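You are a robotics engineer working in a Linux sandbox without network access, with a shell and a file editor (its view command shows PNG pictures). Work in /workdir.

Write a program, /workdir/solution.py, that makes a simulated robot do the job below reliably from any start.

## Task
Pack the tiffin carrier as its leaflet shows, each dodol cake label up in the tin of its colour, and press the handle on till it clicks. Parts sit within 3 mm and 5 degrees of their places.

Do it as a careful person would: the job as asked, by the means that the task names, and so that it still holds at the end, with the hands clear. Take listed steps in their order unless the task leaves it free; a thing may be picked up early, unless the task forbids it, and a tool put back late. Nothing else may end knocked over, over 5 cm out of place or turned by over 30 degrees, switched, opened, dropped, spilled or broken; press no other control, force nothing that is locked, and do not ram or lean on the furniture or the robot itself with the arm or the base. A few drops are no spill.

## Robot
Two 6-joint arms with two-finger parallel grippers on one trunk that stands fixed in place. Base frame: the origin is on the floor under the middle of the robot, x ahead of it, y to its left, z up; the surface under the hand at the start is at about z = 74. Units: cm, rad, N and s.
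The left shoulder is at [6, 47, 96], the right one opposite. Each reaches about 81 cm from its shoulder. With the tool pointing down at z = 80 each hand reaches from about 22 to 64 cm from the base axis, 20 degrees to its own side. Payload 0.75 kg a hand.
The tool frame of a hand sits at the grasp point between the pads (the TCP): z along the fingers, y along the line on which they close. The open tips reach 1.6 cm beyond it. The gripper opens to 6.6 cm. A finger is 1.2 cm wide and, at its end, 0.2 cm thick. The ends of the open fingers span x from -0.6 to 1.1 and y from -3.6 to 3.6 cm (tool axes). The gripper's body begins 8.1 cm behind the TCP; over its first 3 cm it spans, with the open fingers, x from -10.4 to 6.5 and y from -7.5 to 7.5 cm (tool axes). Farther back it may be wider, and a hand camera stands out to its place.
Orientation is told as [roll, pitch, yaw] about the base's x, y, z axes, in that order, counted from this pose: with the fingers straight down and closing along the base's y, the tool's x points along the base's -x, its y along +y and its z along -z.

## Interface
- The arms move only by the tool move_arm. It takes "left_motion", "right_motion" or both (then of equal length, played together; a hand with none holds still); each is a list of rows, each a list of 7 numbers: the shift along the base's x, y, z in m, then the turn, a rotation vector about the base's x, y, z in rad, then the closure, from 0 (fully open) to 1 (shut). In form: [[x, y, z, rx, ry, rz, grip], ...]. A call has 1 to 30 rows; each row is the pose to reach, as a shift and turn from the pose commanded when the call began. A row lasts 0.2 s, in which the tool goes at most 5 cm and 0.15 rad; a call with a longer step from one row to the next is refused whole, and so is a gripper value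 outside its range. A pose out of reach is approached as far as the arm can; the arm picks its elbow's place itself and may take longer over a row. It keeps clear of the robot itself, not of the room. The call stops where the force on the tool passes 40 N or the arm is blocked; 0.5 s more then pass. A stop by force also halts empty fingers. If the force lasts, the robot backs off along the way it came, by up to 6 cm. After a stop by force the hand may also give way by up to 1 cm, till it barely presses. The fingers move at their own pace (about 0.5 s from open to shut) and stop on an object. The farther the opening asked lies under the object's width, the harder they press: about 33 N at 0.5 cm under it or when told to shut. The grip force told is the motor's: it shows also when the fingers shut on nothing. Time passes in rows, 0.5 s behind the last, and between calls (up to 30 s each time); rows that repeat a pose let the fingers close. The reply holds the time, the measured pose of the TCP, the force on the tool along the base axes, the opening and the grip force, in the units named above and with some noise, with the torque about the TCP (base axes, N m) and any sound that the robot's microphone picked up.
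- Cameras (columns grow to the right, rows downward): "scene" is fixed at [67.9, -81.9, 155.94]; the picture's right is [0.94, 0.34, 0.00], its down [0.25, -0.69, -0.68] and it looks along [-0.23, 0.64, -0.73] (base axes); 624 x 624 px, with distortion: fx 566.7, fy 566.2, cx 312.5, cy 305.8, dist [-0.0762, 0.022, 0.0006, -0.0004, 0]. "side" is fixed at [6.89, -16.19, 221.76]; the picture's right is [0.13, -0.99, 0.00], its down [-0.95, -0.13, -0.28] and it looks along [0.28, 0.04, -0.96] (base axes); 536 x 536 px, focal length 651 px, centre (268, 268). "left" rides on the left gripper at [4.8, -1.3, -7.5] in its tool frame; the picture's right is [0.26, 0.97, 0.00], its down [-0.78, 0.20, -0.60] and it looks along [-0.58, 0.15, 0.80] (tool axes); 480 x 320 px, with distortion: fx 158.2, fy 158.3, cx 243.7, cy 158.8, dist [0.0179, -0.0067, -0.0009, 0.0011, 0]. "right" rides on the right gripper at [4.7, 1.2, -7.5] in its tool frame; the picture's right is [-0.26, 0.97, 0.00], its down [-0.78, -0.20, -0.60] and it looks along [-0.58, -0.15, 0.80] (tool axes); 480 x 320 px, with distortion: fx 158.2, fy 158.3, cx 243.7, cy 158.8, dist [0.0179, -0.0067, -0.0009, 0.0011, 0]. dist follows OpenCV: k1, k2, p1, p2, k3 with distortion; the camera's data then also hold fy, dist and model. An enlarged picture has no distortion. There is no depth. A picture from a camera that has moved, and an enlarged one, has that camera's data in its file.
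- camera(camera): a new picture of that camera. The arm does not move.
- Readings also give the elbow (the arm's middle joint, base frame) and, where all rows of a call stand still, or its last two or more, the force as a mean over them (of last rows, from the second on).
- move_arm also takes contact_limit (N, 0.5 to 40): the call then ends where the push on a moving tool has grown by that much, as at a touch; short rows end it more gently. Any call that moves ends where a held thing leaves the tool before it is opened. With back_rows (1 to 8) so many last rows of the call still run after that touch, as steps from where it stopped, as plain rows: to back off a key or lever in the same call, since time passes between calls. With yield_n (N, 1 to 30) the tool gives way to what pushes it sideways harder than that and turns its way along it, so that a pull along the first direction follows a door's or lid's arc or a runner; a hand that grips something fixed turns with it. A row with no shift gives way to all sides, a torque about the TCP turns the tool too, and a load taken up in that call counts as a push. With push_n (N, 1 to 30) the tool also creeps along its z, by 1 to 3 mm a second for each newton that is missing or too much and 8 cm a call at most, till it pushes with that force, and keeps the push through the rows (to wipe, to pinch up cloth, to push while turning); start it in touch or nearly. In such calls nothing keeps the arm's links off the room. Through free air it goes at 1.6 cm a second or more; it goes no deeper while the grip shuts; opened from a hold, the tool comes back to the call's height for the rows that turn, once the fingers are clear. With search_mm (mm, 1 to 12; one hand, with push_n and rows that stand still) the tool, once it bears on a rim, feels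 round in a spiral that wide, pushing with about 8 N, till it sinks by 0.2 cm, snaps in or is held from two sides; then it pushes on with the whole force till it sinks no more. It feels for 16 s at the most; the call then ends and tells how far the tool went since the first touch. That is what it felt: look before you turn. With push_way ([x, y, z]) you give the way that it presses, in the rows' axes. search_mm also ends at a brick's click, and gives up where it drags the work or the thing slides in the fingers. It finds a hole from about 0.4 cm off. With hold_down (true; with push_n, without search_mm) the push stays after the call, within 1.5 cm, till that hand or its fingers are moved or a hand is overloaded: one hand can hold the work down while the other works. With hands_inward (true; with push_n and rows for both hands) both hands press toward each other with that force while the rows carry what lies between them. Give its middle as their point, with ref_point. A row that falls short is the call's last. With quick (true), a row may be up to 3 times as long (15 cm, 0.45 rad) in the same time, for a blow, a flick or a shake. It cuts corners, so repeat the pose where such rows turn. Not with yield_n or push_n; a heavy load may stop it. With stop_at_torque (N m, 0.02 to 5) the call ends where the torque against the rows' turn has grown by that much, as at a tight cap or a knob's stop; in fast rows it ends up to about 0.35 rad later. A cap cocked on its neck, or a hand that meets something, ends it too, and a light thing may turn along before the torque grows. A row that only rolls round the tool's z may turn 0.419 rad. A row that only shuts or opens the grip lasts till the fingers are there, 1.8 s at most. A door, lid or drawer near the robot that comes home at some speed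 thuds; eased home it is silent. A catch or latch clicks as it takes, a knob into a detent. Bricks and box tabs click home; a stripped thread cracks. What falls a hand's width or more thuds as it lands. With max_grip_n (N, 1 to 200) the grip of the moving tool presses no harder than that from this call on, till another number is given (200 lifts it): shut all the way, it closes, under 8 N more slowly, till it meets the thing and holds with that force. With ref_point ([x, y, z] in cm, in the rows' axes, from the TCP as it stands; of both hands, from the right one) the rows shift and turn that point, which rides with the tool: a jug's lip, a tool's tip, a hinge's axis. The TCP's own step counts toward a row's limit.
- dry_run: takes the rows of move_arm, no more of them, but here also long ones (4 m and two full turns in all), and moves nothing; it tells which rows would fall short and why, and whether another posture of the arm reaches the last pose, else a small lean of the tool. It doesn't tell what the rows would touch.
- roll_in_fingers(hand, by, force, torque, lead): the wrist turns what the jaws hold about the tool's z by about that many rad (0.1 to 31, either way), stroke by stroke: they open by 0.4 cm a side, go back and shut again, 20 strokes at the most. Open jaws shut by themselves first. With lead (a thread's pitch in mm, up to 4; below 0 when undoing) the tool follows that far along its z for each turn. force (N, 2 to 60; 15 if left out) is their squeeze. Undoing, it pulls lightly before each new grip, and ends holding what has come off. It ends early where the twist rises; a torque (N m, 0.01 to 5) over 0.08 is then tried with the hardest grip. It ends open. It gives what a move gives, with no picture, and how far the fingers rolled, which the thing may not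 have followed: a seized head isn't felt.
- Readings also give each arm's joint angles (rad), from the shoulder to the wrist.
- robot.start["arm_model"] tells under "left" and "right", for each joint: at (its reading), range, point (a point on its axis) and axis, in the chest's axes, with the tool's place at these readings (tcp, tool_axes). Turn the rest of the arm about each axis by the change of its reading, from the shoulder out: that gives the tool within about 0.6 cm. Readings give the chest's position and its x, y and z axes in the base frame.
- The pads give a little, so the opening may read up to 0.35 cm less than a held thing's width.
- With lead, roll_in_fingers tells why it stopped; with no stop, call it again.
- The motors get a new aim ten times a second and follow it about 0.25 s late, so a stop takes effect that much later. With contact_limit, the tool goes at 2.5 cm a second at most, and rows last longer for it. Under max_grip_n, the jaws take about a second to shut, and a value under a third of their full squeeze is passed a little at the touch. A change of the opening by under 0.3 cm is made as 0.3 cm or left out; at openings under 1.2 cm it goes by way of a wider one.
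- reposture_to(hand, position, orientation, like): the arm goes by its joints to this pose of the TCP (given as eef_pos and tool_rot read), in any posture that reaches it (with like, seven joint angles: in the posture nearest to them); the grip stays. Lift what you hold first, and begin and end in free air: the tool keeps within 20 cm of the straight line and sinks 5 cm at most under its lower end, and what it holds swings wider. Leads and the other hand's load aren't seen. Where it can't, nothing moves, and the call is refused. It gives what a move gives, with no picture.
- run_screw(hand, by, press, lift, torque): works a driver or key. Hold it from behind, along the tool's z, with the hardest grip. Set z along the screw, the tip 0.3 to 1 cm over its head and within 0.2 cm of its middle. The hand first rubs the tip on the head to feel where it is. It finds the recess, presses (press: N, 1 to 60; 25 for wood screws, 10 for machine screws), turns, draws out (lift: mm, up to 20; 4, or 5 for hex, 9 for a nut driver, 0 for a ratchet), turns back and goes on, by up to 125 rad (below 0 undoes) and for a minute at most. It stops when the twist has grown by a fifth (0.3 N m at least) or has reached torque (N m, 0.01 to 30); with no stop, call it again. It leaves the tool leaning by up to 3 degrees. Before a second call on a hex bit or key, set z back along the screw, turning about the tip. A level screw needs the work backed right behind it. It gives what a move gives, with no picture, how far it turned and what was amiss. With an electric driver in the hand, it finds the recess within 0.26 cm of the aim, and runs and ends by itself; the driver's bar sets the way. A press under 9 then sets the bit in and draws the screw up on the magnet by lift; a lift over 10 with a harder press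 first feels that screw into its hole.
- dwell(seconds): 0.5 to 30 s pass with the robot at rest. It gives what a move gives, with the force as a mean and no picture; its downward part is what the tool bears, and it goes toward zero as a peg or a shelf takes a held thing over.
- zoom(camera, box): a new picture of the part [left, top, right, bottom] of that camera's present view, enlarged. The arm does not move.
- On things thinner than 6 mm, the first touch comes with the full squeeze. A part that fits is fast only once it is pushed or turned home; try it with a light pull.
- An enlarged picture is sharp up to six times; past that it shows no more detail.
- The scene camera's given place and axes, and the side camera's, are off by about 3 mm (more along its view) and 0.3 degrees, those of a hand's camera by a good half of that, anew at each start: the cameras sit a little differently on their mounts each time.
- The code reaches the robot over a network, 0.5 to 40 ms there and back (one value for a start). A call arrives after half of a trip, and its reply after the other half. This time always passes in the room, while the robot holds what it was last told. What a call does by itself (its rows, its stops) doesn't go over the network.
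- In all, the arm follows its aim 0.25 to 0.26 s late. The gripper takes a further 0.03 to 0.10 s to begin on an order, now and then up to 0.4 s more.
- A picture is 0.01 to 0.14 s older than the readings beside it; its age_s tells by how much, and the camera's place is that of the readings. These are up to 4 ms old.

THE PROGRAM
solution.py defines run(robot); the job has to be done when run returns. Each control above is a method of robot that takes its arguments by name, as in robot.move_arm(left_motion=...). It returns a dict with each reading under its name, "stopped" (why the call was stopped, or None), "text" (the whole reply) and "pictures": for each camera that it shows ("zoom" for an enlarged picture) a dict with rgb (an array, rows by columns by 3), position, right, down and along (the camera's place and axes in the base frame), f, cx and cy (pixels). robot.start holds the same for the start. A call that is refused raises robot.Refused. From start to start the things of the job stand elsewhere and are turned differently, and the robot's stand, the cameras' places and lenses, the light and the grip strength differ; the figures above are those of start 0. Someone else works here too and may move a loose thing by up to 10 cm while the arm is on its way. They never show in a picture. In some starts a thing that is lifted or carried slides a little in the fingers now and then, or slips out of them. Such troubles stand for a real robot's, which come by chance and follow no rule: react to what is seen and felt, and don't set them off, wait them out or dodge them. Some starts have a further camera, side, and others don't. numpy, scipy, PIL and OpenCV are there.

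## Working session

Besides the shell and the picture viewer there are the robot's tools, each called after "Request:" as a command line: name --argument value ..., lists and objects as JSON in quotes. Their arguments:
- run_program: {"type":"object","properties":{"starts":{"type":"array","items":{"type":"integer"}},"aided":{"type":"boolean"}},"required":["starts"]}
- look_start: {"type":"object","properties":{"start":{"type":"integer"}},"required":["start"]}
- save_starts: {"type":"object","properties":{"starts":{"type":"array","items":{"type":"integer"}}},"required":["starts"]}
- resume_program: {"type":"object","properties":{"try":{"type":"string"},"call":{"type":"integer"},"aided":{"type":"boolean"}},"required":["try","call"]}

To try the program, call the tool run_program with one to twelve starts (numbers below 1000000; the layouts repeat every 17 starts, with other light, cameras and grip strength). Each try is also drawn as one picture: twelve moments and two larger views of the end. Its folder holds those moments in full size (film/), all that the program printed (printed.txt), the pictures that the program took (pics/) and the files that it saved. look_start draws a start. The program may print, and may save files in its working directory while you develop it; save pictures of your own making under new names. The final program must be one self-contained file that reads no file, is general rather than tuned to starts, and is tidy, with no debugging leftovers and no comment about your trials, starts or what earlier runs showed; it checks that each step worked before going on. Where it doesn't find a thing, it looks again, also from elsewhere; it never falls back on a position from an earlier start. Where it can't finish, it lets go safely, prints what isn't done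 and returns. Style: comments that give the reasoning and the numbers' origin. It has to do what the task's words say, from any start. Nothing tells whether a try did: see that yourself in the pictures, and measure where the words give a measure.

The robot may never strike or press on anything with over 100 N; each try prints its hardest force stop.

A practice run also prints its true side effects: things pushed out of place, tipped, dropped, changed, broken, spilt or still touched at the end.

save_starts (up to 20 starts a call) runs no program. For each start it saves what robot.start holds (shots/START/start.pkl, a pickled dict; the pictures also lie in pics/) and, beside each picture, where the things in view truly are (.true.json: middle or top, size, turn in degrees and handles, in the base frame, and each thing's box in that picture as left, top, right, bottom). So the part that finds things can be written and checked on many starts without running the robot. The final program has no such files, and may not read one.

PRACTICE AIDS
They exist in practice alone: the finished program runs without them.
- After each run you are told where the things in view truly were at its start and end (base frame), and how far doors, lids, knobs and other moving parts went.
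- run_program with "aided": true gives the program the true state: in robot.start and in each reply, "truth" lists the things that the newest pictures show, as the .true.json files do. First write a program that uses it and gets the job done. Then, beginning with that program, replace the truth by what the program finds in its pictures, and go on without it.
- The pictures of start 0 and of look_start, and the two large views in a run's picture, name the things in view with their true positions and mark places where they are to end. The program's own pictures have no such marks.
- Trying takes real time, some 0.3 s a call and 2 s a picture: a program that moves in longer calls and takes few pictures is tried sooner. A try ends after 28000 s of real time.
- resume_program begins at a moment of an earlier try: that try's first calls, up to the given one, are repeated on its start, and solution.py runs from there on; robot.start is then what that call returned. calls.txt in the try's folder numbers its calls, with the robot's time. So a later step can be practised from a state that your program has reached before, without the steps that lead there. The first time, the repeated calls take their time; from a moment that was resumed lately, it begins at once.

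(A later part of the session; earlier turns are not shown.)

Request:
run_program --starts '[103,106,5030,107,5001,5006,5010,5014]' --aided true

```text
start 103: the program ran to its end; ended at 1370 s after 850 calls; force stops 0; side effects: none; picture: runs/019_start103/film.png
truly, at the start (base frame, cm): green tiffin tin middle [44.5, -2.0, 83.9], turned -90.0 degrees; green dodol cake middle [28.6, -43.6, 76.1], turned -33.0 degrees; yellow tiffin tin middle [55.0, 35.6, 77.0], turned -178.0 degrees; yellow dodol cake middle [29.7, -7.7, 75.3], turned 176.0 degrees; red tiffin tin middle [37.4, 34.5, 77.0], turned -8.0 degrees; red dodol cake middle [44.1, -22.1, 76.1], turned -77.0 degrees; purple tiffin tin middle [53.9, 16.3, 77.0], turned -149.0 degrees; purple dodol cake middle [30.0, 2.1, 75.3], turned -23.0 degrees; tiffin lid middle [51.6, -37.4, 76.2], turned -166.0 degrees; tiffin handle middle [56.8, -10.3, 75.0], turned 127.0 degrees; tiffin tin board middle [44.1, 25.6, 74.4], turned -89.0 degrees; tiffin cake board middle [41.6, -32.0, 74.4], turned -90.0 degrees
truly, at the end (base frame, cm): green tiffin tin middle [50.3, -36.7, 84.7], turned -177.0 degrees; green dodol cake middle [50.4, -36.7, 76.5], turned -87.0 degrees; yellow tiffin tin middle [50.3, -36.7, 81.0], turned 3.0 degrees; yellow dodol cake middle [50.2, -36.7, 80.5], turned -98.0 degrees; red tiffin tin middle [50.3, -36.7, 85.0], turned 3.0 degrees; red dodol cake middle [50.2, -36.7, 84.5], turned -135.0 degrees; purple tiffin tin middle [50.4, -36.7, 89.0], turned -177.0 degrees; purple dodol cake middle [50.3, -36.7, 88.5], turned -68.0 degrees; tiffin lid middle [50.4, -36.6, 92.0], turned -169.0 degrees; tiffin handle middle [50.3, -36.7, 95.9], turned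 3.0 degrees; tiffin cake board middle [41.9, -32.2, 74.4], turned -90.0 degrees; tiffin tin board middle [44.1, 25.6, 74.4], turned -89.0 degrees
Packed the green cake.
Setback: the yellow tin has shifted in the fingers.
Packed the yellow tin.
Packed the yellow cake.
Packed the red tin.
Packed the red cake.
Packed the purple tin.
Packed the purple cake.
Packed the lid.
Setback: the right arm stopped in row 8 (right hand): the held thing left the tool; the commanded pose is now the measured one.
Packed the handle.

start 106: the program ran to its end; ended at 1501 s after 827 calls; force stops 1, the hardest at 40 N; side effects: none; picture: runs/019_start106/film.png
truly, at the start (base frame, cm): green tiffin tin middle [49.3, 0.7, 83.9], turned -79.0 degrees; green dodol cake middle [57.0, -27.5, 76.1], turned 55.0 degrees; yellow tiffin tin middle [59.4, 30.3, 77.0], turned -76.0 degrees; yellow dodol cake middle [31.6, -23.2, 75.9], turned -171.0 degrees; red tiffin tin middle [35.4, 34.3, 77.0], turned 90.0 degrees; red dodol cake middle [45.5, -18.6, 76.1], turned -105.0 degrees; purple tiffin tin middle [36.0, 12.6, 76.2], turned -98.0 degrees; purple dodol cake middle [34.8, -1.1, 75.3], turned -102.0 degrees; tiffin lid middle [45.2, -38.1, 76.2], turned -119.0 degrees; tiffin handle middle [58.8, -14.3, 75.7], turned -157.0 degrees; tiffin tin board middle [46.6, 33.5, 74.4], turned -90.0 degrees; tiffin cake board middle [47.1, -26.2, 74.4], turned -95.0 degrees
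truly, at the end (base frame, cm): green tiffin tin middle [64.4, -24.8, 79.5], turned -154.0 degrees; green dodol cake middle [68.1, -31.7, 77.1], turned 20.0 degrees; yellow tiffin tin middle [66.0, -28.1, 79.2], turned -154.0 degrees; yellow dodol cake middle [65.6, -28.4, 77.3], turned 55.0 degrees; red tiffin tin middle [64.3, -24.5, 79.6], turned 26.0 degrees; red dodol cake middle [64.4, -24.5, 77.6], turned -155.0 degrees; purple tiffin tin middle [62.3, -20.9, 79.8], turned -154.0 degrees; purple dodol cake middle [62.6, -20.9, 77.8], turned -155.0 degrees; tiffin lid middle [61.0, -18.3, 79.8], turned -153.0 degrees; tiffin handle middle [59.3, -14.8, 80.1], turned -154.0 degrees
Packed the green cake.
Setback: the right hand's camera does not show the yellow tin where it was.
Packed the yellow tin.
Packed the yellow cake.
Packed the red tin.
Packed the red cake.
Packed the purple tin.
Packed the purple cake.
Packed the lid.
Setback: the hands' cameras lost sight of the base.
Setback: the right arm stopped in row 1 (right hand): the force on the tool passed its limit at 40 N (the readings are from after the stop); the commanded pose is now the measured one.
Setback: no camera shows the base.
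Setback: no camera shows the base.
Setback: no camera shows the base.
Not done: the handle is not packed.

start 5030: the program ran to its end; ended at 452 s after 282 calls; force stops 0; side effects: none; picture: runs/019_start5030/film.png
truly, at the start (base frame, cm): green tiffin tin middle [45.3, -5.1, 83.9], turned -103.0 degrees; green dodol cake middle [28.3, -37.8, 76.0], turned -89.0 degrees; yellow tiffin tin middle [67.4, 26.2, 76.2], turned -18.0 degrees; yellow dodol cake middle [57.4, -0.9, 75.3], turned 104.0 degrees; red tiffin tin middle [32.7, 31.7, 77.0], turned -14.0 degrees; red dodol cake middle [30.4, -4.2, 75.3], turned -177.0 degrees; purple tiffin tin middle [39.2, 16.2, 77.0], turned 150.0 degrees; purple dodol cake middle [31.1, -51.9, 75.9], turned 38.0 degrees; tiffin lid middle [43.5, -44.7, 76.2], turned -89.0 degrees; tiffin handle middle [50.8, -26.0, 75.8], turned 88.0 degrees; tiffin tin board middle [43.6, 23.3, 74.4], turned -89.0 degrees
truly, at the end (base frame, cm): green tiffin tin middle [43.9, -31.4, 84.7], turned -172.0 degrees; green dodol cake middle [44.0, -31.4, 76.5], turned -148.0 degrees; yellow tiffin tin middle [43.8, -31.4, 81.0], turned -172.0 degrees; yellow dodol cake middle [61.5, 2.4, 75.3], turned 105.0 degrees; red tiffin tin middle [32.7, 31.7, 77.0], turned -14.0 degrees; red dodol cake middle [30.4, -4.2, 75.3], turned -177.0 degrees; purple tiffin tin middle [39.2, 16.2, 77.0], turned 150.0 degrees; purple dodol cake middle [31.1, -51.9, 75.9], turned 38.0 degrees; tiffin lid middle [43.5, -44.7, 76.2], turned -89.0 degrees; tiffin handle middle [32.1, -17.8, 75.0], turned 0.0 degrees; tiffin tin board middle [43.6, 23.3, 74.4], turned -89.0 degrees
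Packed the green cake.
Packed the yellow tin.
Setback: the right hand's camera does not show the yellow cake where it was.
Setback: neither hand has a way to move the yellow cake.
Setback: neither hand has a way to move the yellow cake.
Setback: neither hand has a way to move the yellow cake.
Setback: neither hand has a way to move the yellow cake.
Not done: the yellow cake is not packed.
Not done: the red tin is not packed.
Not done: the red cake is not packed.
Not done: the purple tin is not packed.
Not done: the purple cake is not packed.
Not done: the lid is not packed.
Not done: the handle is not packed.

start 107: the program ran to its end; ended at 1006 s after 621 calls; force stops 0; side effects: none; picture: runs/019_start107/film.png
truly, at the start (base frame, cm): green tiffin tin middle [45.5, -2.3, 83.9], turned -103.0 degrees; green dodol cake middle [32.5, -51.9, 75.3], turned 149.0 degrees; yellow tiffin tin middle [47.2, 37.1, 77.0], turned 142.0 degrees; yellow dodol cake middle [57.3, -5.7, 75.3], turned -174.0 degrees; red tiffin tin middle [32.3, 31.9, 77.0], turned -90.0 degrees; red dodol cake middle [36.4, -23.2, 76.1], turned 24.0 degrees; purple tiffin tin middle [38.1, 15.5, 77.0], turned 58.0 degrees; purple dodol cake middle [45.4, -28.1, 76.1], turned 17.0 degrees; tiffin lid middle [40.3, -38.1, 76.2], turned -99.0 degrees; tiffin handle middle [56.0, -36.5, 75.7], turned -80.0 degrees; tiffin tin board middle [41.5, 26.4, 74.4], turned -90.0 degrees; tiffin cake board middle [41.5, -33.7, 74.4], turned -99.0 degrees
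truly, at the end (base frame, cm): green tiffin tin middle [42.4, -14.8, 83.9], turned -161.0 degrees; green dodol cake middle [42.4, -14.7, 75.7], turned 146.0 degrees; yellow tiffin tin middle [42.5, -14.8, 80.2], turned 18.0 degrees; yellow dodol cake middle [42.4, -14.7, 79.7], turned -14.0 degrees; red tiffin tin middle [42.4, -14.7, 84.2], turned -162.0 degrees; purple tiffin tin middle [42.4, -14.7, 88.2], turned 18.0 degrees; purple dodol cake middle [42.5, -14.7, 87.7], turned 49.0 degrees; tiffin lid middle [42.4, -14.6, 91.2], turned -72.0 degrees; tiffin handle middle [42.4, -14.8, 95.1], turned -162.0 degrees; tiffin tin board middle [41.5, 26.4, 74.4], turned -90.0 degrees
Packed the green cake.
Packed the yellow tin.
Packed the yellow cake.
Packed the red tin.
Packed the red cake.
Packed the purple tin.
Packed the purple cake.
Packed the lid.
Packed the handle.

start 5001: the program ran to its end; ended at 1193 s after 723 calls; force stops 0; side effects: none; picture: runs/019_start5001/film.png
truly, at the start (base frame, cm): green tiffin tin middle [52.1, 2.9, 83.9], turned -106.0 degrees; green dodol cake middle [37.3, -41.7, 75.7], turned 145.0 degrees; yellow tiffin tin middle [60.5, 41.7, 77.0], turned -44.0 degrees; yellow dodol cake middle [34.9, -6.5, 75.3], turned -146.0 degrees; red tiffin tin middle [41.9, 45.3, 76.8], turned -179.0 degrees; red dodol cake middle [35.5, -31.6, 76.1], turned -28.0 degrees; purple tiffin tin middle [35.7, 4.9, 76.2], turned -179.0 degrees; purple dodol cake middle [63.1, -34.7, 76.0], turned -76.0 degrees; tiffin lid middle [50.9, -39.1, 76.2], turned 88.0 degrees; tiffin handle middle [60.2, -22.1, 75.8], turned -31.0 degrees; tiffin tin board middle [48.2, 30.2, 74.4], turned -91.0 degrees; tiffin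 cake board middle [47.9, -27.3, 74.4], turned -92.0 degrees
truly, at the end (base frame, cm): green tiffin tin middle [50.2, -23.9, 84.7], turned -130.0 degrees; green dodol cake middle [50.3, -23.9, 76.5], turned 11.0 degrees; yellow tiffin tin middle [50.2, -23.9, 81.0], turned 50.0 degrees; yellow dodol cake middle [50.3, -23.9, 80.5], turned 109.0 degrees; red tiffin tin middle [50.1, -23.9, 85.0], turned -130.0 degrees; red dodol cake middle [50.2, -24.0, 84.5], turned -63.0 degrees; purple tiffin tin middle [50.2, -23.9, 89.0], turned -130.0 degrees; purple dodol cake middle [50.2, -23.8, 88.5], turned -56.0 degrees; tiffin lid middle [50.2, -23.8, 92.0], turned 109.0 degrees; tiffin handle middle [50.2, -23.9, 95.9], turned 50.0 degrees
Packed the green cake.
Packed the yellow tin.
Setback: the right arm stopped in row 6 (right hand): the held thing left the tool; the commanded pose is now the measured one.
Packed the yellow cake.
Packed the red tin.
Packed the red cake.
Packed the purple tin.
Packed the purple cake.
Packed the lid.
Packed the handle.

start 5006: the program ran to its end; ended at 1140 s after 687 calls; force stops 0; side effects: none; picture: runs/019_start5006/film.png
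truly, at the start (base frame, cm): green tiffin tin middle [42.1, -1.0, 83.9], turned -71.0 degrees; green dodol cake middle [33.4, -50.2, 75.3], turned -30.0 degrees; yellow tiffin tin middle [57.8, 13.6, 76.8], turned -86.0 degrees; yellow dodol cake middle [30.2, -40.3, 76.1], turned -82.0 degrees; red tiffin tin middle [32.9, 38.3, 77.0], turned 113.0 degrees; red dodol cake middle [27.1, 5.6, 75.3], turned -23.0 degrees; purple tiffin tin middle [30.8, 19.3, 77.0], turned -53.0 degrees; purple dodol cake middle [38.6, -14.7, 75.3], turned -73.0 degrees; tiffin lid middle [58.2, -36.3, 76.2], turned 3.0 degrees; tiffin handle middle [55.8, -8.2, 75.0], turned 97.0 degrees; tiffin tin board middle [42.0, 27.5, 74.4], turned -90.0 degrees; tiffin cake board middle [44.8, -33.8, 74.4], turned -99.0 degrees
truly, at the end (base frame, cm): green tiffin tin middle [43.7, -28.0, 84.7], turned -153.0 degrees; green dodol cake middle [43.8, -28.0, 76.5], turned -40.0 degrees; yellow tiffin tin middle [43.8, -27.9, 81.0], turned -154.0 degrees; yellow dodol cake middle [43.8, -27.9, 80.5], turned -105.0 degrees; red tiffin tin middle [43.6, -27.9, 85.0], turned -154.0 degrees; red dodol cake middle [43.6, -27.9, 84.5], turned -103.0 degrees; purple tiffin tin middle [43.7, -28.0, 89.0], turned 28.0 degrees; purple dodol cake middle [43.7, -28.0, 88.5], turned -90.0 degrees; tiffin lid middle [43.7, -28.0, 92.0], turned 13.0 degrees; tiffin handle middle [43.7, -28.0, 95.9], turned -154.0 degrees
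Packed the green cake.
Packed the yellow tin.
Packed the yellow cake.
Packed the red tin.
Packed the red cake.
Packed the purple tin.
Packed the purple cake.
Packed the lid.
Setback: the right arm fell 8 cm short.
Setback: the right arm fell 10 cm short.
Setback: the right arm fell 8 cm short.
Packed the handle.

start 5010: the program ran to its end; ended at 1238 s after 748 calls; force stops 0; side effects: none; picture: runs/019_start5010/film.png
truly, at the start (base frame, cm): green tiffin tin middle [42.4, -4.3, 83.9], turned -90.0 degrees; green dodol cake middle [48.1, -14.7, 75.3], turned -1.0 degrees; yellow tiffin tin middle [47.3, 36.1, 77.0], turned 107.0 degrees; yellow dodol cake middle [67.2, -30.9, 75.3], turned 28.0 degrees; red tiffin tin middle [31.7, 23.6, 77.0], turned -128.0 degrees; red dodol cake middle [29.2, -42.4, 76.1], turned 15.0 degrees; purple tiffin tin middle [53.5, 13.0, 76.8], turned 0.0 degrees; purple dodol cake middle [28.3, 4.3, 75.3], turned -118.0 degrees; tiffin lid middle [43.8, -40.4, 76.2], turned -147.0 degrees; tiffin handle middle [59.1, -7.6, 75.0], turned 87.0 degrees; tiffin tin board middle [40.1, 26.5, 74.4], turned -86.0 degrees; tiffin cake board middle [42.0, -31.5, 74.4], turned -90.0 degrees
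truly, at the end (base frame, cm): green tiffin tin middle [43.6, -26.0, 84.7], turned -147.0 degrees; green dodol cake middle [43.6, -26.1, 76.5], turned 52.0 degrees; yellow tiffin tin middle [43.6, -26.0, 81.0], turned 32.0 degrees; yellow dodol cake middle [43.5, -26.0, 80.5], turned 5.0 degrees; red tiffin tin middle [43.6, -26.1, 85.0], turned -147.0 degrees; red dodol cake middle [43.6, -26.1, 84.5], turned 73.0 degrees; purple tiffin tin middle [43.6, -26.1, 89.0], turned 33.0 degrees; purple dodol cake middle [43.6, -26.2, 88.5], turned -144.0 degrees; tiffin lid middle [43.6, -26.0, 92.0], turned -73.0 degrees; tiffin handle middle [43.6, -26.0, 95.9], turned 32.0 degrees; tiffin tin board middle [40.1, 26.5, 74.4], turned -86.0 degrees; tiffin cake board middle [42.1, -31.5, 74.4], turned -90.0 degrees
Setback: the right hand's camera does not show the green cake where it was.
Packed the green cake.
Packed the yellow tin.
Packed the yellow cake.
Packed the red tin.
Setback: the right arm stopped in row 5 (right hand): the held thing left the tool; the commanded pose is now the measured one.
Packed the red cake.
Packed the purple tin.
Packed the purple cake.
Setback: the right arm stopped in row 5 (right hand): the held thing left the tool; the commanded pose is now the measured one.
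Packed the lid.
Setback: the fingers shut to 0.0 cm, so not on the handle.
Packed the handle.

start 5014: the program ran to its end; ended at 1095 s after 665 calls; force stops 0; side effects: none; picture: runs/019_start5014/film.png
truly, at the start (base frame, cm): green tiffin tin middle [49.8, -7.9, 83.9], turned -104.0 degrees; green dodol cake middle [33.5, -48.3, 76.1], turned 51.0 degrees; yellow tiffin tin middle [72.1, 28.9, 76.2], turned -158.0 degrees; yellow dodol cake middle [32.6, -18.0, 75.3], turned 146.0 degrees; red tiffin tin middle [35.1, 33.8, 77.0], turned 178.0 degrees; red dodol cake middle [35.6, -33.4, 76.1], turned -38.0 degrees; purple tiffin tin middle [44.3, 8.0, 76.9], turned -168.0 degrees; purple dodol cake middle [54.4, -22.2, 75.8], turned -134.0 degrees; tiffin lid middle [46.8, -41.0, 76.2], turned -90.0 degrees; tiffin handle middle [63.1, -34.8, 75.7], turned -153.0 degrees; tiffin tin board middle [45.1, 22.0, 74.4], turned -82.0 degrees; tiffin cake board middle [47.3, -36.5, 74.4], turned -90.0 degrees
truly, at the end (base frame, cm): green tiffin tin middle [48.3, -30.1, 84.7], turned -148.0 degrees; green dodol cake middle [48.3, -30.1, 76.5], turned 44.0 degrees; yellow tiffin tin middle [48.3, -30.1, 81.0], turned 32.0 degrees; yellow dodol cake middle [48.3, -30.2, 80.5], turned 96.0 degrees; red tiffin tin middle [48.3, -30.1, 85.0], turned 33.0 degrees; red dodol cake middle [48.4, -30.1, 84.5], turned 173.0 degrees; purple tiffin tin middle [48.3, -30.1, 89.0], turned 33.0 degrees; purple dodol cake middle [48.3, -30.1, 88.5], turned -101.0 degrees; tiffin lid middle [48.3, -30.0, 92.0], turned -88.0 degrees; tiffin handle middle [48.3, -30.1, 95.9], turned -148.0 degrees
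Packed the green cake.
Packed the yellow tin.
Packed the yellow cake.
Packed the red tin.
Packed the red cake.
Setback: the right arm stopped in row 6 (right hand): the held thing left the tool; the commanded pose is now the measured one.
Packed the purple tin.
Packed the purple cake.
Packed the lid.
Packed the handle.
```

```bash
cd /workdir; python tmp/s.py 019; tail -60 runs/019_start106/dbg.txt | cut -c1-200 | head -70
```

```text
103 | lid/r 
  34 untracked yellow cake as {'green cake': 28.072383005519576, 'yellow cake': 0.0, 'red cake': 35.999999999999
   base/r 
  63 untracked yellow cake as {'green cake': 28.196405580468667, 'yellow cake': 0.0, 'red cake': 35.999999999999
   GC 
  205 NOTE reseat [0.29 0.11 0.02] true[-0.3 0.0 0.0 t0]
  :18<0> 
  249 untracked yellow cake as {'green cake': 28.87114630819589, 'yellow cake': 0.0, 'red cake': 35.999999999999
   yt/l 
  278 untracked purple cake as {'purple cake': 0.0} 0.39 vs[-0.3 0.3 -0.0 t0/0 y0]
  278 untracked yellow cake as {'green cake': 27.975244055143655, 'yellow cake': 0.0, 'red cake': 35.99999999999
   YT 
  299 T yellow tin has shifted in the fingers
  312 untracked purple cake as {'purple cake': 0.0} 0.39 vs[-0.3 0.3 -0.0 t0/0 y0]
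  312 untracked yellow cake as {'green cake': 27.902202012159538, 'yellow cake': 0.0, 'red cake': 35.99999999999
   YT:8<1> 
  373 untracked yellow cake as {'green cake': 29.00658895943724, 'yellow cake': 0.0, 'red cake': 35.999999999999
   YC:6<2> rt/l RT:7<1> RC:6<1> pt/l PT:5<1> PC:5<1> LID:3<0> handle/r HANDLE 
  777 T right arm stopped in row 8 (right hand): the held thing left the tool; the commanded pose is now the mea
   HANDLE p12 p16 p20 p25*:2<0> n=850
106 | lid/r gc/r base/r GC:6<2> yt/l YT 
  165 T right hand's camera does not show the yellow tin where it was
   yt/r YT:8<0> YC:7<1> rt/l RT:6<1> RC:6<1> pt/r PT:5<0> PC:5<1> LID:3<2> HANDLE 
  650 NOTE reseat [0.48 0.14 0.02] true[-0.1 0.0 0.2 t0]
  675 NOTE reseat [0.58 0.13 0.02] true[0.0 0.0 0.2 t0]
  687 T hands' cameras lost sight of the base
  697 ## stopped in row 1 (right hand): the force on the tool passed its limit at 40 N (the readings are from af
  697 T right arm stopped in row 1 (right hand): the force on the tool passed its limit at 40 N (the readings ar
  704 untracked base as {'base': 0} 0.20 vs[-6.0 -1.9 5.3 t0/87 y-5]
  704 untracked handle as {} 0.48 vs[1.8 2.5 -4.7 t101/87 y2]
  707 survey: boards=2 missing=['base'] ['handle vs[3.0 2.9 -4.0 t81/87 y3]']
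  743 look round: boards=2 missing=['base'] ['handle vs[3.0 2.9 -4.0 t81/87 y3]']
  743 TROUBLE no camera shows the base
  746 untracked handle as {} 0.49 vs[1.9 2.3 -4.0 t82/87 y3]
  749 survey: boards=2 missing=['base'] ['handle vs[3.0 2.9 -4.0 t81/87 y3]']
  785 look round: boards=2 missing=['base'] ['handle vs[3.0 2.9 -4.0 t81/87 y3]']
  785 TROUBLE no camera shows the base
  788 untracked handle as {} 0.49 vs[1.8 2.2 -4.1 t82/87 y3]
  791 survey: boards=2 missing=['base'] ['handle vs[1.2 1.9 -3.9 t81/87 y3]']
  827 look round: boards=2 missing=['base'] ['handle vs[1.2 1.9 -3.9 t81/87 y3]']
  827 TROUBLE no camera shows the base
   n=827
107 | yc/r rc/r base/r GC:7<1> yt/l YT:8<1> YC:6<1> rt/l RT:8<1> RC:5<1> pt/l PT:6<1> PC:4<0> LID:4<1> HANDLE p12 p16*:2<0> n=621
5001 | yc/r handle/r pt/l base/r gc/r GC:6<1> yt/l YT:8<1> YC 
  280 T right arm stopped in row 6 (right hand): the held thing left the tool; the commanded pose is now the mea
   YC:6<0> rt/l RT:6<1> RC:6<0> pt/l PT:5<1> pc/r PC:4<1> LID:3<1> HANDLE p12 p16 p20 p25 p30*:3<0> n=723
5006 | lid/r handle/r base/r GC:7<1> yt/l YT:8<0> YC:6<1> rt/l RT:6<1> RC:5<2> pt/l PT:5<0> PC:4<0> LID:4<1> HANDLE 
  566 ## right hand oor: row 14 (row 14: joint 5 at its end (1 is at the shoulder); short by 0.9 cm and 0.14 rad
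  566 T right arm fell 8 cm short
   HANDLE 
  592 ## right hand oor: row 16 (row 16: joint 5 at its end (1 is at the shoulder); short by 0.9 cm and 0.105 ra
  592 T right arm fell 10 cm short
   HANDLE 
  619 ## right hand oor: row 15 (row 15: joint 5 at its end (1 is at the shoulder); short by 0.6 cm and 0.105 ra
  619 T right arm fell 8 cm short
   HANDLE p12 p16 p20 p25*:3<0> n=687
5010 | yc/r yc/r gc/r handle/r base/r GC 
  137 T right hand's camera does not show the green cake where it was
   GC:7<1> yt/l YT:8<1> YC:6<1> rt/l RT:7<1> RC 
  423 T right arm stopped in row 5 (right hand): the held thing left the tool; the commanded pose is now the mea
   RC:5<2> pt/l PT:6<1> PC:5<1> LID 
  618 T right arm stopped in row 5 (right hand): the held thing left the tool; the commanded pose is now the mea
   LID:3<1> HANDLE 
  677 ## right hand oor: row 1 (row 1: the arm would meet the robot's body; short by 0.7 cm and 0.017 rad)
  678 ## right hand oor: row 1 (row 1: the arm would meet the robot's body; short by 1.5 cm and 0.017 rad)
  679 ## right hand oor: row 1 (row 1: the arm would meet the robot's body; short by 1.4 cm and 0.017 rad)
  680 ## right hand oor: row 1 (row 1: the arm would meet the robot's body; short by 0.9 cm and 0.0 rad)
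  681 T fingers shut to 0.0 cm, so not on the handle
   HANDLE p12 p16 p20 p25*:3<0> n=748
5014 | lid/r pc/r handle/r base/r GC:6<0> yt/l YT:8<0> YC:6<1> rt/l RT:6<1> RC:5<0> pt/l PT 
  474 T right arm stopped in row 6 (right hand): the held thing left the tool; the commanded pose is now the mea
   PT:5<0> PC:5<0> LID:3<1> HANDLE p12*:2<0> n=665
5030 | handle/r 
  37 untracked green cake as {'green cake': 0.0, 'yellow cake': 16.61160246929594} 0.36 vs[-0.0 0.1 0.1 t20/18 y
   base/r 
  65 untracked green cake as {'green cake': 0.0, 'yellow cake': 17.690376207186095} 0.39 vs[0.0 0.2 0.0 t19/18 y
   gc/r GC 
  142 NOTE reseat [0.11 0.15 0.01] true[0.1 0.0 0.0 t0]
  :7<1> yt/l YT:9<1> yc/r 
  256 T right hand's camera does not show the yellow cake where it was
  264 TROUBLE neither hand has a way to move the yellow cake
  270 TROUBLE neither hand has a way to move the yellow cake
  276 TROUBLE neither hand has a way to move the yellow cake
  282 TROUBLE neither hand has a way to move the yellow cake
   n=282
653   opening 1.66 force 32.3
656    watch [58 49 54 55] 1 dt=0.18 rel[-0.02 0.31 -0.01 t0/0 y4]
664    watch [58 50 54 54] 0 dt=0.04 rel[-0.06 0.32 -0.02 t1/0 y4]
664   gate 1 h=1.6 0.10 -0.12 t0.7 c0.2
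665   down [0.15 0.83 0.03] true[0.1 -0.3 0.8 t4]
670    watch [58 49 58 59] 3 dt=0.33 rel[0.00 0.17 -0.08 t0/0 y4]
670   released [0.57 0.12 0.02] true[0.0 0.0 0.2 t0]
675    watch [58 50 55 59] 2 dt=0.17 rel[-0.02 0.17 -0.07 t0/0 y4]
675 NOTE reseat [0.58 0.13 0.02] true[0.0 0.0 0.2 t0]
678   at grasp d=(0.03 -0.18 -0.19|-0.3 0.4 -0.3)
679   ## heard: snap
679   opening 1.66 force 33.5
682    watch [58 49 54 57] 2 dt=0.16 rel[-0.06 0.22 0.03 t0/0 y5]
687    watch [35 52 22 56] 1 dt=0.09 rel[-0.65 0.92 1.54 t1/1 y1]
687 TROUBLE the hands' cameras lost sight of the base
688   travel left n=21 least=5.8 ends=5.8 top=104 to [ 11.  20. 104.]
689   travel right n=27 least=1.5 ends=1.5 top=104 to [ 57.8 -12.5  79.7]
692   hold handle 0.37 d=(0.50 0.51 1.01|-1.5 10.4 1.5) vs[-0.5 -0.1 -0.9 t102/86 y6]
696   put d=(-0.40 0.43 -0.27|0.4 0.5 -0.4)
697   ## stopped in row 1 (right hand): the force on the tool passed its limit at 40 N (the readings are from after the stop); the commanded pose is now the measured one
697 TROUBLE the right arm stopped in row 1 (right hand): the force on the tool passed its limit at 40 N (the readings are from after the stop); the commanded pose is now the measured one
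698   travel right n=28 least=2.7 ends=1.0 top=104 to [ 11. -20. 104.]
704   untracked base as {'base': 0} 0.20 vs[-6.0 -1.9 5.3 t0/87 y-5]
704   untracked handle as {} 0.48 vs[1.8 2.5 -4.7 t101/87 y2]
707 survey: boards=2 missing=['base'] ['handle vs[3.0 2.9 -4.0 t81/87 y3]']
707   travel left n=16 least=5.8 ends=5.8 top=107 to [ 35.  46. 102.]
715   travel left n=16 least=5.8 ends=5.8 top=104 to [ 11.  20. 104.]
716   travel right n=16 least=4.4 ends=4.4 top=104 to [ 35. -46. 102.]
724   travel right n=16 least=4.3 ends=4.3 top=104 to [ 11. -20. 104.]
725   travel left n=12 least=5.8 ends=5.8 top=104 to [ 35.  22. 102.]
733   travel left n=12 least=5.8 ends=5.8 top=104 to [ 11.  20. 104.]
734   travel right n=12 least=5.8 ends=5.8 top=105 to [ 35. -22. 102.]
742   travel right n=12 least=5.8 ends=5.8 top=104 to [ 11. -20. 104.]
743 look round: boards=2 missing=['base'] ['handle vs[3.0 2.9 -4.0 t81/87 y3]']
743 TROUBLE no camera shows the base
746   untracked handle as {} 0.49 vs[1.9 2.3 -4.0 t82/87 y3]
749 survey: boards=2 missing=['base'] ['handle vs[3.0 2.9 -4.0 t81/87 y3]']
749   travel left n=16 least=5.8 ends=5.8 top=105 to [ 35.  46. 102.]
757   travel left n=15 least=5.8 ends=5.8 top=104 to [ 11.  20. 104.]
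758   travel right n=16 least=4.4 ends=4.4 top=105 to [ 35. -46. 102.]
766   travel right n=15 least=4.6 ends=4.6 top=104 to [ 11. -20. 104.]
767   travel left n=12 least=5.8 ends=5.8 top=104 to [ 35.  22. 102.]
775   travel left n=12 least=5.8 ends=5.8 top=104 to [ 11.  20. 104.]
776   travel right n=12 least=5.8 ends=5.8 top=104 to [ 35. -22. 102.]
784   travel right n=12 least=5.8 ends=5.8 top=104 to [ 11. -20. 104.]
785 look round: boards=2 missing=['base'] ['handle vs[3.0 2.9 -4.0 t81/87 y3]']
785 TROUBLE no camera shows the base
788   untracked handle as {} 0.49 vs[1.8 2.2 -4.1 t82/87 y3]
791 survey: boards=2 missing=['base'] ['handle vs[1.2 1.9 -3.9 t81/87 y3]']
791   travel left n=16 least=5.8 ends=5.8 top=105 to [ 35.  46. 102.]
799   travel left n=16 least=5.8 ends=5.8 top=104 to [ 11.  20. 104.]
800   travel right n=16 least=4.4 ends=4.4 top=105 to [ 35. -46. 102.]
808   travel right n=15 least=4.6 ends=4.6 top=104 to [ 11. -20. 104.]
809   travel left n=12 least=5.8 ends=5.8 top=104 to [ 35.  22. 102.]
817   travel left n=12 least=5.8 ends=5.8 top=104 to [ 11.  20. 104.]
818   travel right n=12 least=5.8 ends=5.8 top=105 to [ 35. -22. 102.]
826   travel right n=12 least=5.8 ends=5.8 top=104 to [ 11. -20. 104.]
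827 look round: boards=2 missing=['base'] ['handle vs[1.2 1.9 -3.9 t81/87 y3]']
827 TROUBLE no camera shows the base
827 cpu 697 mem 504
```

```bash
cd /workdir; awk '$1>=590 && $1<=656' runs/019_start106/dbg.txt | cut -c1-200; grep -n "def dbg_watch" -A16 tmp/dev.py; grep "watch" runs/019_start106/dbg.txt | awk '{print $1,$NF}' | tr '\n' ' '
```

```text
593    watch [54 70 33 75] 0 dt=0.01 rel[0.14 -0.04 -0.02 t0/0 y0]
593   gate 1 h=2.2 0.13 0.13 t0.6 c0.1
597    watch [53 77 36 76] 1 dt=0.07 rel[0.08 -0.08 0.03 t1/0 y0]
597   gate 2 h=0.9 0.08 -0.02 t0.8 c0.1
598   down [ 0.01 -0.05  0.  ] true[-0.1 0.1 -0.1 t0]
603    watch [58 82 40 80] 2 dt=0.15 rel[0.03 0.05 0.08 t0/0 y0]
603   released [0.16 0.03 0.  ] true[0.0 -0.2 -0.1 t0]
603 DONE lid [0.16 0.03 0.28] true[0.0 -0.2 -0.1 t0]
603   travel left n=25 least=5.8 ends=5.8 top=104 to [ 11.  20. 104.]
605   travel right n=21 least=3.5 ends=3.9 top=104 to [ 11. -20. 104.]
610 survey: boards=2 missing=[] 
611 MOVE handle right final=True lean=39 level=False [ 59.9 -16.   76. ] -> [ 54.8 -32.8  93.5] vs[0.2 0.5 -0.3 t104/105 y-1]
611   travel right n=21 least=4.3 ends=4.3 top=105 to [ 52.2 -12.8  82.8]
615   sight handle 0.64 d=(-0.16 0.04 0.11|-1.9 5.1 1.9)
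615      err=(0.02 0.37 -0.04|0.2 -1.5 1.9) vs[0.1 0.5 -0.2 t104/105 y-0]
617   sight handle 0.62 d=(-0.06 -0.15 -0.02|0.7 0.1 -0.4)
617      err=(0.04 0.44 -0.05|-0.1 -1.6 2.3) vs[0.1 0.4 -0.2 t104/105 y-0]
621   at grasp d=(-0.13 0.18 0.38|-0.1 -0.1 0.3)
622   opening 1.66 force 32.7
624   hold handle 0.56 d=(0.04 -0.15 -0.45|2.7 -0.6 0.5) vs[0.0 0.5 0.1 t104/102 y-1]
624   travel right n=30 least=1.5 ends=1.5 top=104 to [ 54.9 -34.  100.8]
626   travel left n=21 least=5.8 ends=5.8 top=105 to [ 45.  -16.1 101.3]
629    watch [61 51 61 61] 3 dt=0.17 rel[0.02 0.24 -0.01 t4/0 y2]
632    watch [59 53 55 58] 0 dt=0.10 rel[0.05 0.32 -0.02 t1/0 y2]
632   gate 0 h=3.2 0.06 -0.02 t0.0 c0.1
636    watch [59 50 51 56] 1 dt=0.04 rel[-0.00 0.33 -0.05 t1/0 y4]
636   gate 1 h=1.6 0.18 -0.05 t0.1 c0.1
640    watch [58 49 53 55] 0 dt=0.03 rel[0.03 0.31 -0.08 t1/0 y4]
640   gate 1 h=1.6 0.06 -0.08 t0.8 c0.1
641   down [0.15 0.52 0.01] true[0.0 -0.2 0.5 t3]
646    watch [58 48 59 58] 4 dt=0.28 rel[0.06 0.22 -0.06 t0/0 y3]
646   released [0.52 0.14 0.02] true[-0.1 0.0 0.2 t0]
650    watch [58 49 53 62] 4 dt=0.09 rel[0.10 0.21 -0.07 t0/0 y3]
650 NOTE reseat [0.48 0.14 0.02] true[-0.1 0.0 0.2 t0]
652   at grasp d=(-0.08 -0.02 0.01|-0.0 0.0 0.3)
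653   opening 1.66 force 32.3
656    watch [58 49 54 55] 1 dt=0.18 rel[-0.02 0.31 -0.01 t0/0 y4]
40:def dbg_watch(free, poses, scores, fits):
41-    far, near, carrier, part = [copy.copy(k) for k in free]
42-    far.T, near.T, carrier.T, part.T = poses
43-    dbg(f"   watch {np.round(100*np.array(scores)).astype(int)} {np.argmax([sum(f[0]) for f in fits])} dt={norm(difference(near.prior,near.T)[:3]):.2f} {vs_rel(part,carrier)}")
44-    if REC[0]: REC[0].tag('watch', far=far.camera, near=near.camera, tool=near.T, carrier=carrier.T, part=part.T, pname=part.name, truth=dict(TRUTH))
45-def dbg_lead(*a): pass
46-def dbg_handle(*a): pass
47-def dbg_track(p, name, s):
48-    if (p.name not in name and (name or p.kind != 'base')) or s < p.sizes.least: dbg(f'  untracked {p.name} as {name} {s:.2f} {vs(p)}')
49-def true_misfit(p):
50-    t, b = TRUTH.get(true_name(p.name)), TRUTH.get(true_name('base'))
51-    if not (t and b): return ''
52-    d = np.array(t['centre']) - b['centre'] + [0, 0, 5.45 + OFF[p.kind] - SEATS[p.name]]
53-    return 'true[%.1f %.1f %.1f t%d]' % (*d, t['tilt'])
54-real_run = run
55-def run(robot):
56-    REC[0] = robot = Rec(robot); t0 = time.process_time()
101 y0] 104 y0] 107 y0] 110 y0] 114 y0] 117 y0] 120 y0] 125 y0] 215 y0] 219 y0] 222 y-0] 230 y-0] 233 y0] 236 y0] 239 y-0] 242 y-0] 245 y-1] 251 y-0] 274 y0] 277 y0] 282 y0] 286 y0] 291 y0] 294 y0] 304 y0] 311 y0] 316 y0] 364 y-1] 368 y-1] 371 y-0] 375 y-1] 378 y-1] 381 y-1] 384 y1] 390 y-0] 414 y0] 417 y0] 421 y0] 425 y0] 428 y0] 431 y0] 436 y0] 441 y0] 489 y-1] 493 y-1] 497 y-0] 503 y-1] 506 y-2] 509 y-2] 515 y-1] 540 y0] 543 y0] 547 y0] 550 y0] 553 y0] 557 y0] 562 y0] 586 y0] 589 y0] 593 y0] 597 y0] 603 y0] 629 y2] 632 y2] 636 y4] 640 y4] 646 y3] 650 y3] 656 y4] 664 y4] 670 y4] 675 y4] 682 y5] 687 y1]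 
```

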